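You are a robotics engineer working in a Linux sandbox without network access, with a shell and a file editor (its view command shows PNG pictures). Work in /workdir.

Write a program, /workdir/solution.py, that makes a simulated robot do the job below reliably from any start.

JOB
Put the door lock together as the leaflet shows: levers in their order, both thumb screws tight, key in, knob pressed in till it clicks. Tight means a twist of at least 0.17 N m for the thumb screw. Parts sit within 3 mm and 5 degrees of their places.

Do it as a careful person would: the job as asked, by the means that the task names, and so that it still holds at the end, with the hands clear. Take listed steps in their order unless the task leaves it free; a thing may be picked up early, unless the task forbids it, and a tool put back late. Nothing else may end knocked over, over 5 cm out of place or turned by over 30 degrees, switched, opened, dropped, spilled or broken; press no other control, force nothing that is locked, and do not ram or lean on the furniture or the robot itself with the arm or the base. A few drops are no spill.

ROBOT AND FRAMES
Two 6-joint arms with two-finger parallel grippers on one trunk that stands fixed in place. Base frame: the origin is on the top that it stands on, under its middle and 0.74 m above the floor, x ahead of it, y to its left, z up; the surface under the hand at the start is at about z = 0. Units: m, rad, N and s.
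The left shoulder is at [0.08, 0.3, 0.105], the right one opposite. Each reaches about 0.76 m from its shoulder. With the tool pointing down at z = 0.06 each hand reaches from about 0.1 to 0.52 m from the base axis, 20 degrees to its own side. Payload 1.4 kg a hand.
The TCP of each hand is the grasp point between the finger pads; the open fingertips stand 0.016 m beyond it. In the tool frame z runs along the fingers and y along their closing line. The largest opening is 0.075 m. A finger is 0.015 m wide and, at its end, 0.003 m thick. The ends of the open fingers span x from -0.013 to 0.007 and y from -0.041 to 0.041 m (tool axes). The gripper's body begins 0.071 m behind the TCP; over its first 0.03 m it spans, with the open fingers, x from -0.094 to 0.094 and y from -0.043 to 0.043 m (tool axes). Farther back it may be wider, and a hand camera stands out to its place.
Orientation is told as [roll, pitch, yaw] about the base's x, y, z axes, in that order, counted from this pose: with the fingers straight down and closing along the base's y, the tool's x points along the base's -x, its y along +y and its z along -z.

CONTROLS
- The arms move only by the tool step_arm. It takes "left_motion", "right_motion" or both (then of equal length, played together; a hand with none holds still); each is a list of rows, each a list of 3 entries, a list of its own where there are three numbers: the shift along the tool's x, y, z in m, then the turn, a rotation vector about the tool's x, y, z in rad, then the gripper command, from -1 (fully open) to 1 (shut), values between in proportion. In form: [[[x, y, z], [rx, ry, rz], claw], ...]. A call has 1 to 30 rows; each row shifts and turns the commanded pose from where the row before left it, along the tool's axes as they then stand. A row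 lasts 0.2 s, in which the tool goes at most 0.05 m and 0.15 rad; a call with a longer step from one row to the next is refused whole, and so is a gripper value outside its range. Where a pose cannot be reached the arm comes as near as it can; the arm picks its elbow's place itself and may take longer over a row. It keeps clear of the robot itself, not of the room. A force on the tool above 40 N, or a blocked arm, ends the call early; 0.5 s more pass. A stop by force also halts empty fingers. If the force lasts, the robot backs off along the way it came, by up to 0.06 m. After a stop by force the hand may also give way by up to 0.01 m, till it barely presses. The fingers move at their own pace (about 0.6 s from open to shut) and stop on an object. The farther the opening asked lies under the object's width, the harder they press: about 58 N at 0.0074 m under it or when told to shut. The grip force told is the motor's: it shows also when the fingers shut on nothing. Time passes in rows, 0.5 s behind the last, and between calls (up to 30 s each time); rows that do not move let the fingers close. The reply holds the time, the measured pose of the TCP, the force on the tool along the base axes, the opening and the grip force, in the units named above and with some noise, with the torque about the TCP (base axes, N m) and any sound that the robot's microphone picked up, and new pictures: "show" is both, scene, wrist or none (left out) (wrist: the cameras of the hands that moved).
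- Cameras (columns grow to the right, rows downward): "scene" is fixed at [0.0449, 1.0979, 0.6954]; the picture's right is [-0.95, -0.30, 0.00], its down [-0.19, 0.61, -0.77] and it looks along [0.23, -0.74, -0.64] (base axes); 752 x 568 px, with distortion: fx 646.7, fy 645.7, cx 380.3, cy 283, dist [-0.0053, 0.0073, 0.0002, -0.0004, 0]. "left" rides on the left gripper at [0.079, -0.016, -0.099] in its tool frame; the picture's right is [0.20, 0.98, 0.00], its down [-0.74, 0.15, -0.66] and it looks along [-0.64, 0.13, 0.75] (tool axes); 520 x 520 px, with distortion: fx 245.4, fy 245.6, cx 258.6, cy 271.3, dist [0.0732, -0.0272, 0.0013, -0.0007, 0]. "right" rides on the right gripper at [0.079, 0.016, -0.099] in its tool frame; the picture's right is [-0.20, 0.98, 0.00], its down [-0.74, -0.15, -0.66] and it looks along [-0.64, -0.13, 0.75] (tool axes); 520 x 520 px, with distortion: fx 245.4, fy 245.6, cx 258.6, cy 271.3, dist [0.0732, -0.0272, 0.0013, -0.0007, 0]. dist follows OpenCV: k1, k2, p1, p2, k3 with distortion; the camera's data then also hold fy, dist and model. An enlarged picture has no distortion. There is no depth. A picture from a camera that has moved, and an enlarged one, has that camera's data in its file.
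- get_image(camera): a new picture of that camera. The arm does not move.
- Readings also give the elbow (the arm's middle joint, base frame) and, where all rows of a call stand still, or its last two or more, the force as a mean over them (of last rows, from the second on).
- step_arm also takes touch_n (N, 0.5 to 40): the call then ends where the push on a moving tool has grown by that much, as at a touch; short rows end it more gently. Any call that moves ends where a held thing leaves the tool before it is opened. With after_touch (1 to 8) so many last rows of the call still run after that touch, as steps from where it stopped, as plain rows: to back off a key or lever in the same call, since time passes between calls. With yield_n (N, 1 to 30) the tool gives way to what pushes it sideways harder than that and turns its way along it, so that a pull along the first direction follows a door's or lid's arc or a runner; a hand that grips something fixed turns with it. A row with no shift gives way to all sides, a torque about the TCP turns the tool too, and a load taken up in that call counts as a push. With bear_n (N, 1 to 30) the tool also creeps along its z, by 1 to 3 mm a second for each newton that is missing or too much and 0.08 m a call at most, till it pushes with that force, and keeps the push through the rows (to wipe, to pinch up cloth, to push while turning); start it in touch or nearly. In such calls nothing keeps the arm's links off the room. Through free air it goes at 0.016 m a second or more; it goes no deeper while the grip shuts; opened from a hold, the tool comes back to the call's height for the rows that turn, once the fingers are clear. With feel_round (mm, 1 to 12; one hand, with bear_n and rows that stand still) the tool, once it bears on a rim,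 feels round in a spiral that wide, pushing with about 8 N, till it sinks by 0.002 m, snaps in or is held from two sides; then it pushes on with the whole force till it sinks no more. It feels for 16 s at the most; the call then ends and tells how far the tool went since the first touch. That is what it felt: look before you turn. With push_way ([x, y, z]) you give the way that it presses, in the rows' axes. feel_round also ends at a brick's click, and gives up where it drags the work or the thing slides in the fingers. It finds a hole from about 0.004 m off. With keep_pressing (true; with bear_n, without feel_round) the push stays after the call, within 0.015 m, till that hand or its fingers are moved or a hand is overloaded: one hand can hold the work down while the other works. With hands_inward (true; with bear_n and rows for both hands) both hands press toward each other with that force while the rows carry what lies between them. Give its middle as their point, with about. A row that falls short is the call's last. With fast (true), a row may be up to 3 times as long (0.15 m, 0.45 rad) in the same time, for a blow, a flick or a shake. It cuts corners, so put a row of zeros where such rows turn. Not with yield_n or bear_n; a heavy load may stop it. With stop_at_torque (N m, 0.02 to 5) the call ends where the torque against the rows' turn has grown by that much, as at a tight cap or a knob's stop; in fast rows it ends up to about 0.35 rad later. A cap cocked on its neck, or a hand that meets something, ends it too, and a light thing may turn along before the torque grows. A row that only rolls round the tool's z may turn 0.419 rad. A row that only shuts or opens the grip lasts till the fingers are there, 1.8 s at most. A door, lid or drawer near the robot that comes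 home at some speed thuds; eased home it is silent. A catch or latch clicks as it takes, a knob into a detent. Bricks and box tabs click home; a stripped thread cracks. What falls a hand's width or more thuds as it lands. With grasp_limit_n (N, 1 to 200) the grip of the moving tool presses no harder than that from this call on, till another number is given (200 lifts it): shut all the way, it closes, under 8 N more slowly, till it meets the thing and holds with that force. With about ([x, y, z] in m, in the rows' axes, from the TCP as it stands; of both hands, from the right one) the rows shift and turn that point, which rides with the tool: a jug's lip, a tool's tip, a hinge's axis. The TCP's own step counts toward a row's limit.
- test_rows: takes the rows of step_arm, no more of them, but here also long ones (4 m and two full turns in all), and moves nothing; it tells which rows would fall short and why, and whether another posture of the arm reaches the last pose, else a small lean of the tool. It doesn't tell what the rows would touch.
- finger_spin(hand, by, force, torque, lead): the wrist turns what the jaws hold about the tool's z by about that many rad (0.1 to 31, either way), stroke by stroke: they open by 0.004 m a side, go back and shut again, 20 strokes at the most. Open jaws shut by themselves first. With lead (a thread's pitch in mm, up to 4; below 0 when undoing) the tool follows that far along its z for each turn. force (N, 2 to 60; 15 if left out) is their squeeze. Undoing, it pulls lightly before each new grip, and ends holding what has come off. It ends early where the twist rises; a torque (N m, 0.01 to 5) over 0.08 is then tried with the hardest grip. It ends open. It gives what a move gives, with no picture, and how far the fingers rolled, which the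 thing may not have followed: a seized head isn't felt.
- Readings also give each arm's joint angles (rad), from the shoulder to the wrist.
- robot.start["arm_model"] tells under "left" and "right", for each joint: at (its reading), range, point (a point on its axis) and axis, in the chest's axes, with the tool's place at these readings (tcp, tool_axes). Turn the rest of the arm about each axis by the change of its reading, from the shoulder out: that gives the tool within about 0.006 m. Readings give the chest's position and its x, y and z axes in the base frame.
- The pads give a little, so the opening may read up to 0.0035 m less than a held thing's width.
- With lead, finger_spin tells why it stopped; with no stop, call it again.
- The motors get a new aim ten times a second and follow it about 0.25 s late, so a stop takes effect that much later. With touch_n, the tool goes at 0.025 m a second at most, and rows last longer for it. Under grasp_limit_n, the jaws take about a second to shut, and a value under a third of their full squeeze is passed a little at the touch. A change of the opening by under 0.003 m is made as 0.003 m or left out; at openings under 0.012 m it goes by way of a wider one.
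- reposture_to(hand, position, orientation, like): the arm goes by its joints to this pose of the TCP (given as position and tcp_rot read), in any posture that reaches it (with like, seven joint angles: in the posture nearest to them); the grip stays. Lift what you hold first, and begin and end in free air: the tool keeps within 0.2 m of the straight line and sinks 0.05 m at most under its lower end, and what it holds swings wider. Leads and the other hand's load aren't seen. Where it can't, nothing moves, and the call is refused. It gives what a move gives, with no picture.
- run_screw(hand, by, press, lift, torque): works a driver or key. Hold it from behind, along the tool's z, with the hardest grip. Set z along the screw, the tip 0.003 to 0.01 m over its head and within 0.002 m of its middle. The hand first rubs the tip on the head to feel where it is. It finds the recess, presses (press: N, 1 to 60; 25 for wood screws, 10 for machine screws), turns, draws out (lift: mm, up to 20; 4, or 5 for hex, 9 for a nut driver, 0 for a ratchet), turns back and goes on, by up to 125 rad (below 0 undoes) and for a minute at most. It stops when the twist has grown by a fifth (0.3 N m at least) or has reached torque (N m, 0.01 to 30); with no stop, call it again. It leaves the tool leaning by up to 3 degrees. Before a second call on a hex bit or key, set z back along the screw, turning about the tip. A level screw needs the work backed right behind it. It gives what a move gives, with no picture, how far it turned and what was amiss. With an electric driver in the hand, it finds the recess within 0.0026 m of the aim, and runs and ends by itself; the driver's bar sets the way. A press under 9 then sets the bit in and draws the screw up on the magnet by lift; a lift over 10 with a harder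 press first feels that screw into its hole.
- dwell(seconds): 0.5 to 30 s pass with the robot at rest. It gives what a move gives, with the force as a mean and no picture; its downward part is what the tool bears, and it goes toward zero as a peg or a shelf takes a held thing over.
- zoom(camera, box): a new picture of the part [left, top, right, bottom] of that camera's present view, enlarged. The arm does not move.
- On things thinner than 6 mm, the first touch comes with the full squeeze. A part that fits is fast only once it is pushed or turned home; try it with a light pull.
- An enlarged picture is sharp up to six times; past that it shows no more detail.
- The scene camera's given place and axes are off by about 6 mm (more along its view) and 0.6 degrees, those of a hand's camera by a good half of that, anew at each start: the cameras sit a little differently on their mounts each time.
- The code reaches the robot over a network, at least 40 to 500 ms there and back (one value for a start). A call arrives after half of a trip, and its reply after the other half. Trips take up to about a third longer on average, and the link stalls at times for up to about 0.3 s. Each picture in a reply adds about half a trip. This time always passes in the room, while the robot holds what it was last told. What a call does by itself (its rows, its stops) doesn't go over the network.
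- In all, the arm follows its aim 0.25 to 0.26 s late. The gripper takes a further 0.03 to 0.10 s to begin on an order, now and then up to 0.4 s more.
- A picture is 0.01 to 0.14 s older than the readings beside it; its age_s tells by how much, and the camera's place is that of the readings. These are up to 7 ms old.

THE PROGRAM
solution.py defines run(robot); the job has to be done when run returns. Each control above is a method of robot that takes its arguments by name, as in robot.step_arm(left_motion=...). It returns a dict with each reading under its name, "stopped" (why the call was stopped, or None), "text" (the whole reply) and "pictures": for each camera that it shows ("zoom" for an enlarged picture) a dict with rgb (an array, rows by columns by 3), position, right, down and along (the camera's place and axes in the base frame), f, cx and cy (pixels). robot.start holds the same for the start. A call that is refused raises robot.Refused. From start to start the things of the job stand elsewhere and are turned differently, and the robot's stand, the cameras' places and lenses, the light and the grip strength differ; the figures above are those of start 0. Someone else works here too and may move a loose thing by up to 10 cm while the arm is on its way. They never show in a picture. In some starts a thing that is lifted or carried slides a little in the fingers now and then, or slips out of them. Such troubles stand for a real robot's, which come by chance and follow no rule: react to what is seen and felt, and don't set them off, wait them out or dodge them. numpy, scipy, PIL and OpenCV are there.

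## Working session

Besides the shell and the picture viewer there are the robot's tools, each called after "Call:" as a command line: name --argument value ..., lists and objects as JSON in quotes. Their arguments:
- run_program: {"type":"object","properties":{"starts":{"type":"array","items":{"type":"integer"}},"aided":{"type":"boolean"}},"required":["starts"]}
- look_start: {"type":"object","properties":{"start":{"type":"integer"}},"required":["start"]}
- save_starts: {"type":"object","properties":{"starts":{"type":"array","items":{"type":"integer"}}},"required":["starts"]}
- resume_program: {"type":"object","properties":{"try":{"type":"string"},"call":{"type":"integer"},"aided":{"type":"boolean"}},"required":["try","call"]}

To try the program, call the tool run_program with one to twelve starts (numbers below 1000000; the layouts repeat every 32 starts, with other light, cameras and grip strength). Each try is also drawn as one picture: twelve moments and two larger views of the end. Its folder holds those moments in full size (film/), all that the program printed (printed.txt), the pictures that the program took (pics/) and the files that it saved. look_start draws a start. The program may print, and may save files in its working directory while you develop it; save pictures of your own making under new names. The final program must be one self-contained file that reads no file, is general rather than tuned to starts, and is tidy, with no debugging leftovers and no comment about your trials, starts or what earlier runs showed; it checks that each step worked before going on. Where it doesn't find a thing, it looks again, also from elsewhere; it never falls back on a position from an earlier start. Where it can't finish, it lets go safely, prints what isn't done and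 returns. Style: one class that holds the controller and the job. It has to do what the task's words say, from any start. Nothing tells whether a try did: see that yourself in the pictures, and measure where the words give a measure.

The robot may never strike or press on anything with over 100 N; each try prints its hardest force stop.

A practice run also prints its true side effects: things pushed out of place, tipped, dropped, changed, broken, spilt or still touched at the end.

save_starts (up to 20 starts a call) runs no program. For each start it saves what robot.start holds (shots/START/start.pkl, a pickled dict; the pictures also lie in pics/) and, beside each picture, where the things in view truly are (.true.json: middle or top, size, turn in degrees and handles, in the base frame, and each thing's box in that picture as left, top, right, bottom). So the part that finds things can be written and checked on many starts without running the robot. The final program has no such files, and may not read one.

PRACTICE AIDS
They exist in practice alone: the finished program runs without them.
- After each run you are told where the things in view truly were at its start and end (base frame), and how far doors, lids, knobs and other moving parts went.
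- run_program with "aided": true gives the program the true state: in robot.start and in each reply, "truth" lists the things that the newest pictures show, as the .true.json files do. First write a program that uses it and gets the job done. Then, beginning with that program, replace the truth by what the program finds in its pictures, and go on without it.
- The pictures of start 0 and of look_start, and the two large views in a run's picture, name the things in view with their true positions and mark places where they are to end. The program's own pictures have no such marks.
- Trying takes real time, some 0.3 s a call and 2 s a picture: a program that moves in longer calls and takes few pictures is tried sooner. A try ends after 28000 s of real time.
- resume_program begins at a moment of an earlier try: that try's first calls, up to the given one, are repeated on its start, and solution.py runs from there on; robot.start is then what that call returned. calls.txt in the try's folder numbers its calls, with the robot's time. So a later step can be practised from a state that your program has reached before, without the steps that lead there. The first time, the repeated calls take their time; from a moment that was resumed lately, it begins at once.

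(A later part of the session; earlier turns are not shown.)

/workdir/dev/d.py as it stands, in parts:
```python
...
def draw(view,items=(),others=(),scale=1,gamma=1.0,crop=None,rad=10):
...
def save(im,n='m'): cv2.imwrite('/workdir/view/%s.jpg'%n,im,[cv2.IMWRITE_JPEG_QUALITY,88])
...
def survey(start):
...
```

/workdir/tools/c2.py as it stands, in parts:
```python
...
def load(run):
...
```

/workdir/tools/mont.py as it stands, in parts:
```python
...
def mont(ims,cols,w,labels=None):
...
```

View /workdir/start0/pics/000_scene.png

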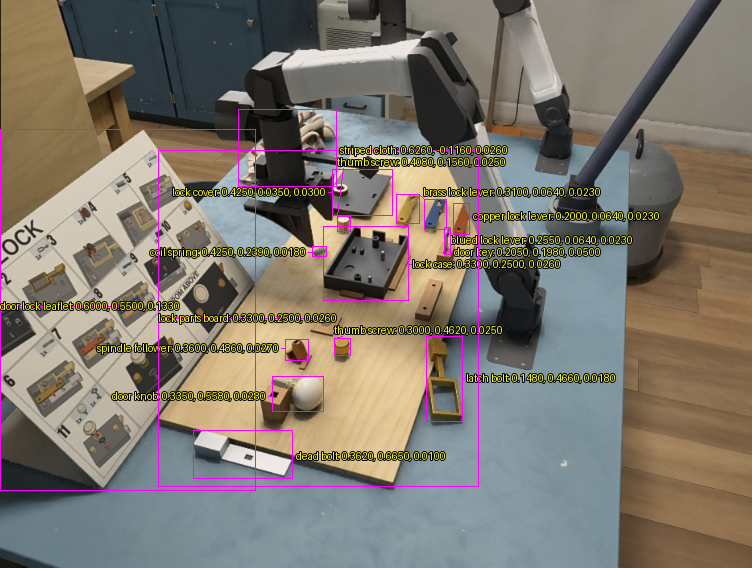

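```bash
cd /workdir && head -c 9000 view/summ.txt; ls view tools dev; cat dev/fake.py
```

```text
0 L [0.3972, 0.2942, 0.1141] [-0.01, 0.012, 0.002] R [0.3983, -0.2944, 0.1216] cam [0.0449 1.0979 0.6954] 646.7 (568, 752, 3) 245.4 (520, 520, 3) [0.0001, -0.0001, 0.1051]
1 L [0.1863, 0.6296, 0.1107] [0.003, 0.009, 0.016] R [0.3987, -0.2953, 0.1224] cam [-0.1407 -0.5605  0.7634] 717.0 (568, 752, 3) 245.4 (520, 520, 3) [-0.0001, -0.0001, 0.105]
2 L [0.1859, 0.6295, 0.109] [0.003, 0.011, 0.019] R [0.3982, -0.2949, 0.1216] cam [-0.0946 -0.2856  1.0382] 741.7 (568, 752, 3) 245.4 (520, 520, 3) [0.0002, 0.0001, 0.105]
3 L [0.3977, 0.2941, 0.1139] [-0.01, 0.01, 0.004] R [0.3986, -0.2944, 0.1219] cam [-0.5701  0.9983  1.0607] 750.6 (568, 752, 3) 245.4 (520, 520, 3) [0.0002, -0.0, 0.1049]
4 L [0.3976, 0.2942, 0.1144] [-0.011, 0.01, 0.003] R [0.3982, -0.2949, 0.1218] cam [-0.0382  1.3034  0.9327] 750.6 (568, 752, 3) 245.4 (520, 520, 3) [0.0001, -0.0, 0.105]
5 L [0.3979, 0.2934, 0.1145] [-0.012, 0.01, 0.004] R [0.3983, -0.2951, 0.122] cam [-0.0463  0.3959  1.1517] 580.9 (568, 752, 3) 245.4 (520, 520, 3) [-0.0001, 0.0, 0.105]
6 L [0.1862, 0.6296, 0.1018] [0.004, 0.009, 0.015] R [0.3978, -0.2945, 0.1212] cam [-0.163  -0.2437  1.0256] 743.2 (568, 752, 3) 245.4 (520, 520, 3) [-0.0, 0.0001, 0.105]
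7 L [0.3977, 0.2943, 0.1095] [-0.014, 0.007, 0.005] R [0.3979, -0.2949, 0.1215] cam [-0.2283  1.207   0.9874] 750.6 (568, 752, 3) 245.4 (520, 520, 3) [-0.0001, 0.0002, 0.1049]
8 L [0.3976, 0.2943, 0.1135] [-0.011, 0.011, 0.002] R [0.3982, -0.2946, 0.1218] cam [-0.5547  1.0547  0.9759] 750.6 (568, 752, 3) 245.4 (520, 520, 3) [0.0001, 0.0002, 0.105]
9 L [0.3978, 0.2941, 0.1148] [-0.012, 0.011, 0.005] R [0.3981, -0.2946, 0.1221] cam [-0.0266  0.9079  0.7996] 663.7 (568, 752, 3) 245.4 (520, 520, 3) [-0.0001, 0.0, 0.105]
10 L [0.3973, 0.2943, 0.1143] [-0.011, 0.014, 0.003] R [0.3986, -0.2952, 0.1217] cam [-0.073   1.2868  0.9531] 750.6 (568, 752, 3) 245.4 (520, 520, 3) [-0.0002, 0.0001, 0.1051]
11 L [0.1863, 0.63, 0.1088] [0.005, 0.009, 0.019] R [0.3977, -0.2942, 0.1221] cam [-0.0512 -0.4217  0.9707] 750.6 (568, 752, 3) 245.4 (520, 520, 3) [0.0, 0.0001, 0.105]
12 L [0.3977, 0.2945, 0.1137] [-0.01, 0.011, 0.005] R [0.3986, -0.2941, 0.1217] cam [-0.2272  0.7412  0.9529] 654.3 (568, 752, 3) 245.4 (520, 520, 3) [0.0001, 0.0002, 0.105]
13 L [0.3971, 0.2948, 0.1102] [-0.012, 0.01, 0.005] R [0.3984, -0.2938, 0.1217] cam [-0.0097  1.3911  0.8658] 750.6 (568, 752, 3) 245.4 (520, 520, 3) [-0.0, -0.0, 0.1051]
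14 L [0.3971, 0.2944, 0.1149] [-0.012, 0.012, 0.003] R [0.3977, -0.2942, 0.1224] cam [0.0183 0.957  0.8238] 684.5 (568, 752, 3) 245.4 (520, 520, 3) [-0.0, 0.0001, 0.1051]
15 L [0.3978, 0.2938, 0.1136] [-0.014, 0.012, 0.004] R [0.3984, -0.2945, 0.1218] cam [-0.0848  0.8795  0.8227] 661.6 (568, 752, 3) 245.4 (520, 520, 3) [-0.0001, -0.0001, 0.105]
16 L [0.3974, 0.2942, 0.1107] [-0.01, 0.014, 0.005] R [0.3991, -0.2948, 0.1213] cam [-0.3902  0.9264  1.1962] 750.6 (568, 752, 3) 245.4 (520, 520, 3) [0.0002, 0.0001, 0.105]
17 L [0.398, 0.2938, 0.1158] [-0.012, 0.01, 0.005] R [0.3981, -0.2949, 0.1231] cam [-0.0867 -0.4672  0.9002] 750.6 (568, 752, 3) 245.4 (520, 520, 3) [-0.0001, 0.0, 0.1049]
18 L [0.3974, 0.2944, 0.1145] [-0.01, 0.01, 0.005] R [0.3977, -0.2944, 0.1216] cam [-0.2814  1.2006  0.9942] 750.6 (568, 752, 3) 245.4 (520, 520, 3) [0.0, -0.0, 0.105]
19 L [0.3973, 0.2943, 0.1142] [-0.012, 0.012, 0.005] R [0.3983, -0.2953, 0.1217] cam [-0.2341  1.1071  1.0955] 750.6 (568, 752, 3) 245.4 (520, 520, 3) [-0.0, -0.0001, 0.105]
20 L [0.1863, 0.6292, 0.1099] [0.004, 0.009, 0.016] R [0.3976, -0.2944, 0.1223] cam [-0.2371 -0.5062  0.763 ] 750.6 (568, 752, 3) 245.4 (520, 520, 3) [-0.0001, 0.0002, 0.1051]
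21 L [0.3978, 0.2938, 0.1147] [-0.01, 0.011, 0.005] R [0.3987, -0.2949, 0.1217] cam [-0.0759  1.0502  0.7205] 644.8 (568, 752, 3) 245.4 (520, 520, 3) [-0.0001, 0.0, 0.105]
22 L [0.1865, 0.63, 0.1116] [0.004, 0.007, 0.016] R [0.3981, -0.2951, 0.124] cam [-0.0739 -0.4939  0.8292] 692.0 (568, 752, 3) 245.4 (520, 520, 3) [-0.0, -0.0001, 0.105]
23 L [0.3972, 0.2942, 0.1141] [-0.012, 0.014, 0.005] R [0.3984, -0.2948, 0.1219] cam [-0.5448  1.1195  0.9778] 750.6 (568, 752, 3) 245.4 (520, 520, 3) [-0.0001, 0.0002, 0.105]
24 L [0.3979, 0.2946, 0.1144] [-0.009, 0.013, 0.007] R [0.3977, -0.2943, 0.1222] cam [0.0629 0.9909 0.8224] 729.7 (568, 752, 3) 245.4 (520, 520, 3) [-0.0, 0.0, 0.105]
25 L [0.3975, 0.2939, 0.1079] [-0.01, 0.01, 0.005] R [0.3987, -0.2947, 0.1212] cam [0.0653 1.1084 0.7182] 648.0 (568, 752, 3) 245.4 (520, 520, 3) [0.0, 0.0001, 0.105]
26 L [0.3981, 0.2934, 0.1133] [-0.012, 0.009, 0.004] R [0.399, -0.2956, 0.1222] cam [-0.1583  1.0264  0.7541] 660.7 (568, 752, 3) 245.4 (520, 520, 3) [-0.0, 0.0001, 0.1049]
27 L [0.1859, 0.6291, 0.1093] [0.004, 0.01, 0.018] R [0.398, -0.2967, 0.1224] cam [-0.2456 -0.4807  0.7285] 710.0 (568, 752, 3) 245.4 (520, 520, 3) [0.0001, 0.0001, 0.1051]
28 L [0.3984, 0.294, 0.11] [-0.011, 0.009, 0.002] R [0.3986, -0.2946, 0.1221] cam [0.1336 0.9474 0.8458] 613.2 (568, 752, 3) 245.4 (520, 520, 3) [-0.0001, 0.0001, 0.105]
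29 L [0.3974, 0.2943, 0.1206] [-0.011, 0.012, 0.005] R [0.3973, -0.2947, 0.1265] cam [-0.2376  1.333   1.4314] 750.6 (568, 752, 3) 245.4 (520, 520, 3) [-0.0, -0.0001, 0.1048]
30 L [0.3982, 0.2943, 0.1142] [-0.011, 0.01, 0.002] R [0.3974, -0.2947, 0.1223] cam [-0.2338  0.7159  0.9719] 678.1 (568, 752, 3) 245.4 (520, 520, 3) [0.0001, 0.0001, 0.1049]
31 L [0.398, 0.2937, 0.1177] [-0.014, 0.012, 0.006] R [0.3985, -0.2946, 0.1243] cam [0.044  0.9953 0.8702] 656.7 (568, 752, 3) 245.4 (520, 520, 3) [0.0, -0.0002, 0.1051]
latch bolt 32
    0 [0.148, 0.466, 0.018] [0.135, 0.042, 0.019] -70.0 12 [0.0, 0.036]
    1 [0.205, 0.369, 0.018] [0.135, 0.042, 0.019] -96.0 27 [-0.004, 0.039]
    2 [0.465, 0.637, 0.022] [0.135, 0.042, 0.019] 95.0 0 [0.012, 0.031]
    3 [0.179, 0.366, 0.022] [0.135, 0.042, 0.019] -91.0 0 [0.012, 0.031]
    4 [0.435, 0.495, 0.022] [0.135, 0.042, 0.019] -90.0 0 [0.012, 0.031]
    5 [0.424, 0.49, 0.022] [0.135, 0.042, 0.019] -60.0 0 [0.012, 0.031]
    6 [0.441, 0.377, 0.022] [0.135, 0.042, 0.019] 75.0 0 [0.012, 0.031]
    7 [0.435, 0.495, 0.022] [0.135, 0.042, 0.019] -90.0 0 [0.012, 0.031]
    8 [0.433, 0.479, 0.022] [0.135, 0.042, 0.019] -105.0 0 [0.012, 0.031]
    9 [0.435, 0.495, 0.022] [0.135, 0.042, 0.019] -90.0 0 [0.012, 0.031]
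    10 [0.455, 0.365, 0.022] [0.135, 0.042, 0.019] 82.0 0 [0.012, 0.031]
    11 [0.485, 0.495, 0.022] [0.135, 0.042, 0.019] -90.0 0 [0.012, 0.031]
    12 [0.427, 0.42, 0.022] [0.135, 0.042, 0.019] 78.0 0 [0.012, 0.031]
    13 [0.435, 0.495, 0.022] [0.135, 0.042, 0.019] -90.0 0 [0.012, 0.031]
    14 [0.191, 0.477, 0.022] [0.135, 0.042, 0.019] 45.0 0 [0.012, 0.031]
    15 [0.435, 0.495, 0.022] [0.135, 0.042, 0.019] -90.0 0 [0.012, 0.031]
    16 [0.456, 0.482, 0.022] [0.135, 0.042, 0.019] -96.0 0 [0.012, 0.031]
    17 [0.435, 0.495, 0.022] [0.135, 0.042, 0.019] -90.0 0 [0.012, 0.031]
    18 [0.435, 0.495, 0.022] [0.135, 0.042, 0.019] -90.0 0 [0.012, 0.031]
    19 [0.486, 0.481, 0.022] [0.135, 0.042, 0.019] -108.0 0 [0.012, 0.031]
    20 [0.435, 0.495, 0.022] [0.135, 0.042, 0.019] -90.0 0 [0.012, 0.031]
    21 [0.424, 0.46, 0.022] [0.135, 0.042, 0.019] 72.0 0 [0.012, 0.031]
    22 [0.435, 0.495, 0.022] [0.135, 0.042, 0.019] -90.0 0 [0.012, 0.031]
    23 [0.445, 0.619, 0.022] [0.135, 0.042, 0.019] 113.0 0 [0.012, 0.031]
    24 [0.423, 0.416, 0.022] [0.135, 0.042, 0.019] -117.0 0 [0.012, 0.031]
    25 [0.416, 0.454, 0.022] [0.135, 0.042, 0.019] -90.0 0 [0.012, 0.031]
    26 [0.42, 0.39, 0.022] [0.135, 0.042, 0.019] 87.0 0 [0.012, 0.031]
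    27 [0.505, 0.498, 0.022] [0.135, 0.042, 0.019] -81.0 0 [0.012, 0.031]
    28 [0.435, 0.495, 0.022] [0.135, 0.042, 0.019] -90.0 0 [0.012, 0.031]
    29 [0.5, 0.235, 0.021] [0.135, 0.042, 0.019] -27.0 10 [-0.001, 0.042]
    30 [0.408, 0.466, 0.022] [0.135, 0.042, 0.019] 129.0 0 [0.012, 0.031]
    31 [0.435, 0.495, 0.022] [0.135, 0.042, 0.019] -90.0 0 [0.012, 0.031]
spindle follower 32
    0 [0.36, 0.486, 0.027] [0.026, 0.028, 0.028] 157.0 25 [0.009, 0.045]
    1 [0.334, 0.375, 0.026] [0.026, 0.028, 0.028] -168.0 0 [0.012, 0.04]
    2 [0.537, 0.197, 0.026] [0.026, 0.028, 0.028] 121.0 0 [0.012, 0.04]
    3 [0.381, 0.662, 0.014] [0.026, 0.028, 0.028] -60.0 0 [0.0, 0.028]
    4 [0.521, 0.138, 0.01] [0.026, 0.028, 0.028] 81.0 90 [-0.007, 0.028]
    5 [0.237, 0.384, 0.026] [0.026, 0.028, 0.028] 175.0 0 [0.012, 0.04]
    6 [0.175, 0.403, 0.026] [0.026, 0.028, 0.028] -144.0 0 [0.012, 0.04]
    7 [0.378, 0.406, 0.026] [0.026, 0.028, 0.028] -109.0 0 [0.012, 0.04]
    8 [0.172, 0.396, 0.026] [0.026, 0.028, 0.028] 164.0 0 [0.012, 0.04]
    9 [0.145, 0.472, 0.014] [0.026, 0.028, 0.028] -124.0 0 [0.0, 0.028]
    10 [0.41, 0.667, 0.014] [0.026, 0.028, 0.028] -51.0 0 [0.0, 0.028]
    11 [0.403, 0.522, 0.026] [0.026, 0.028, 0.028] -111.0 4 [0.011, 0.041]
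    12 [0.283, 0.357, 0.026] [0.026, 0.028, 0.028] -50.0 0 [0.012, 0.04]
    13 [0.133, 0.323, 0.01] [0.026, 0.028, 0.028] -54.0 90 [-0.007, 0.028]
    14 [0.402, 0.374, 0.026] [0.026, 0.028, 0.028] 62.0 0 [0.012, 0.04]
    15 [0.4dev:
__pycache__
basic.py
d.py
dbg.py
exp_survey.py
fake.py
fit2.py
fitgeo.py
lock.py
shapes.py
vis.py

tools:
c1.py
c2.py
c3.py
c4.py
c5.py
c6.py
c7.py
g_case.py
g_case2.py
g_finger.py
g_fix.py
g_key.py
g_lev.py
g_parts.py
leaf.py
mk.py
mont.py
parts.py
showlog.py
summ.py
t1.py
t2.py
t3.py
t4.py
t_blob.py
t_case.py
t_id.py

view:
case_par.pkl
case_par2.pkl
casefits.pkl
cover_par.pkl
dead_par.pkl
finger_par.pkl
follower_par.pkl
g_cover.png
g_dead.png
g_follower.png
g_knob.png
g_latch.png
g_lever.png
g_screw.png
knob_par.pkl
latch_par.pkl
lever_par.pkl
m.jpg
m1.jpg
o1.txt
o2.txt
screw_par.pkl
summ.txt
"""a kinematic stand-in for the robot, for dry runs"""
import pickle,numpy as np,lock as L,json,glob
from types import SimpleNamespace as NS
class Fake:
    Refused=Exception
    def __init__(s,n):
        s.start=pickle.load(open(f'/workdir/shots/{n}/start.pkl','rb')); T=[]
        for f in glob.glob(f'/workdir/shots/{n}/**/*true.json',recursive=True):
            d=json.load(open(f)); T+=d if isinstance(d,list) else d.get('things',[])
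        s.start['truth']=T; s.k=L.Locksmith(s); s.q=s.k.q; s.T=s.k.chain(s.q)[0]; s.rows=0; s.calls=0; s.gap=.075
    def step_arm(s,left_motion,**k):
        assert 1<=len(left_motion)<=30
        for a,b,c in left_motion:
            assert np.linalg.norm(a)<=.05 and np.linalg.norm(b)<=.15,(a,b)
            s.T=s.T@L.pose(a,L.turn(b)); s.q=s.k.solve(s.T,s.q,s.k.chain,margin=0)[0]; s.rows+=1; s.gap=(1-c)/2*.075
        s.calls+=1
        return {'left_joint angles':list(np.insert(s.q,2,0)),'left_finger_gap':s.gap,'stopped':None}
    def zoom(s,camera,box):
        p=dict(s.start['pictures']['left']); c=s.T@s.k.mount; p.update(position=c[:3,3],right=c[:3,0],down=c[:3,1],along=c[:3,2])
        return {'pictures':{'zoom':p}}
```

View /workdir/view/m.jpg

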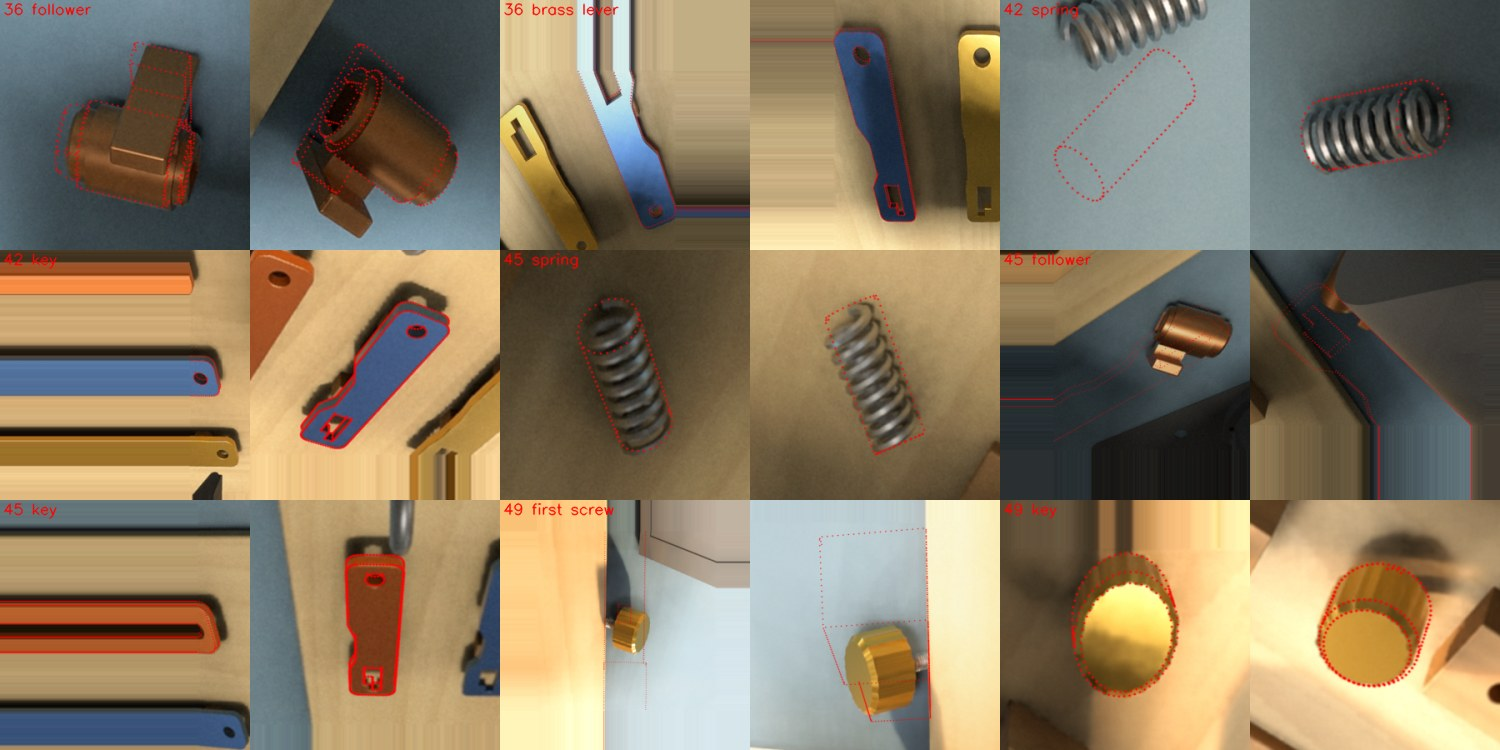

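```bash
cd /workdir && cat > /tmp/a.py <<'E'
import sys; sys.path.insert(0,'/workdir/dev')
from d import *
for f in sorted(glob.glob('/workdir/runs/*/survey.pkl')):
    D=NS(**pickle.load(open(f,'rb')))
    for n,ts in D.truth.items():
        if len(ts)>(2 if 'screw' in n else 1): print(f.split('/')[-2],n,[(t['centre'],t['yaw']) for t in ts])
print(D.truth['door knob'],D.truth['lock cover'],D.truth['brass lock lever'])
D=survey(32); s=D.s; print(s.limits, s.points, [v.rgb.shape for v in D.views[::8]])
print(D.start['text'][:600] if 'text' in D.start else D.start.keys())
ims=[]
for st in (32,33):
  D=survey(st)
  for v in D.views:
    if v.tag=='close' and ('cover' in v.thing['name'] or 'blue' in v.thing['name']): ims.append(draw(v,gamma=.7))
save(mont(ims,4,400))
E
python /tmp/a.py; cat tools/mont.py; ls runs | tail -3; head -5 runs/$(ls runs | tail -1)/calls.txt | cut -c1-200
```

```text
[{'name': 'door knob', 'centre': [0.319, 0.572, 0.027], 'size': [0.046, 0.046, 0.084], 'yaw': -56.0, 'tilt': 73, 'foot_top_z': [-0.007, 0.062]}] [{'name': 'lock cover', 'centre': [0.425, 0.035, 0.03], 'size': [0.152, 0.104, 0.018], 'yaw': -90.0, 'tilt': 0, 'foot_top_z': [0.021, 0.039]}] [{'name': 'brass lock lever', 'centre': [0.31, 0.064, 0.023], 'size': [0.1, 0.022, 0.004], 'yaw': -90.0, 'tilt': 0, 'foot_top_z': [0.021, 0.026]}]
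[[-2.58  3.02]
 [-1.54  2.06]
 [ 0.03  3.05]
 [-1.54  1.54]
 [ 0.03  3.11]
 [-2.06  2.06]] [[0.06 0.3  0.06]
 [0.08 0.3  0.1 ]
 [0.19 0.3  0.34]
 [0.44 0.3  0.35]
 [0.48 0.3  0.28]
 [0.44 0.3  0.24]] [(520, 520, 3), (520, 520, 3), (520, 520, 3), (520, 520, 3), (520, 520, 3)]
time: 0.0
left_position: [0.3975, 0.2938, 0.1136]
left_tcp_rot: [-0.01, 0.012, 0.002]
left_ft_force: [-0.5, -0.2, -0.3]
left_wrist_torque: [0.0, 0.02, -0.01]
left_finger_gap: 0.075
left_grasp_force: 0.0
left_joint angles: [0.01, 0.44, 0.0, 1.332, 1.382, 1.56, 0.012]
left_elbow: [0.192, 0.299, 0.3438]
right_position: [0.3983, -0.2944, 0.1215]
right_tcp_rot: [0.01, 0.021, -0.005]
right_ft_force: [-0.9, -0.4, 0.4]
right_wrist_torque: [0.0, 0.0, -0.01]
right_finger_gap: 0.075
right_grasp_force: 0.1
right_joint angles: [0.01, 0.454, 0.0, 1.285, 1.424, 1.56, 0.016]
right_elbow: [0.1961, -0.2989, 0.3
import sys,cv2,numpy as np
def mont(ims,cols,w,labels=None):
    out=[]
    h=int(w*ims[0].shape[0]/ims[0].shape[1])
    for i,im in enumerate(ims):
        s=min(w/im.shape[1],h/im.shape[0])
        r=cv2.resize(im,None,fx=s,fy=s,interpolation=cv2.INTER_AREA)[:h,:w]
        t=np.zeros((h,w,3),np.uint8); t[:r.shape[0],:r.shape[1]]=r
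        if labels: cv2.putText(t,str(labels[i]),(3,14),0,0.5,(0,0,255),1,cv2.LINE_AA)
        out.append(t)
    while len(out)%cols: out.append(np.zeros_like(out[0]))
    return np.vstack([np.hstack(out[i:i+cols]) for i in range(0,len(out),cols)])
if __name__=='__main__':
    o,cols,w=sys.argv[1],int(sys.argv[2]),int(sys.argv[3]); fs=sys.argv[4:]
    cv2.imwrite(o,mont([cv2.imread(f) for f in fs],cols,w,[f.split('/')[1][-9:]+'/'+f.split('/')[-1][:-4] if f.count('/')>1 else f.split('/')[-1][:-4] for f in fs]))
016_start45
016_start49
016_start62
1 5.1 s step_arm
2 5.2 s zoom
3 5.7 s zoom
4 12.8 s step_arm
5 14.9 s step_arm
```

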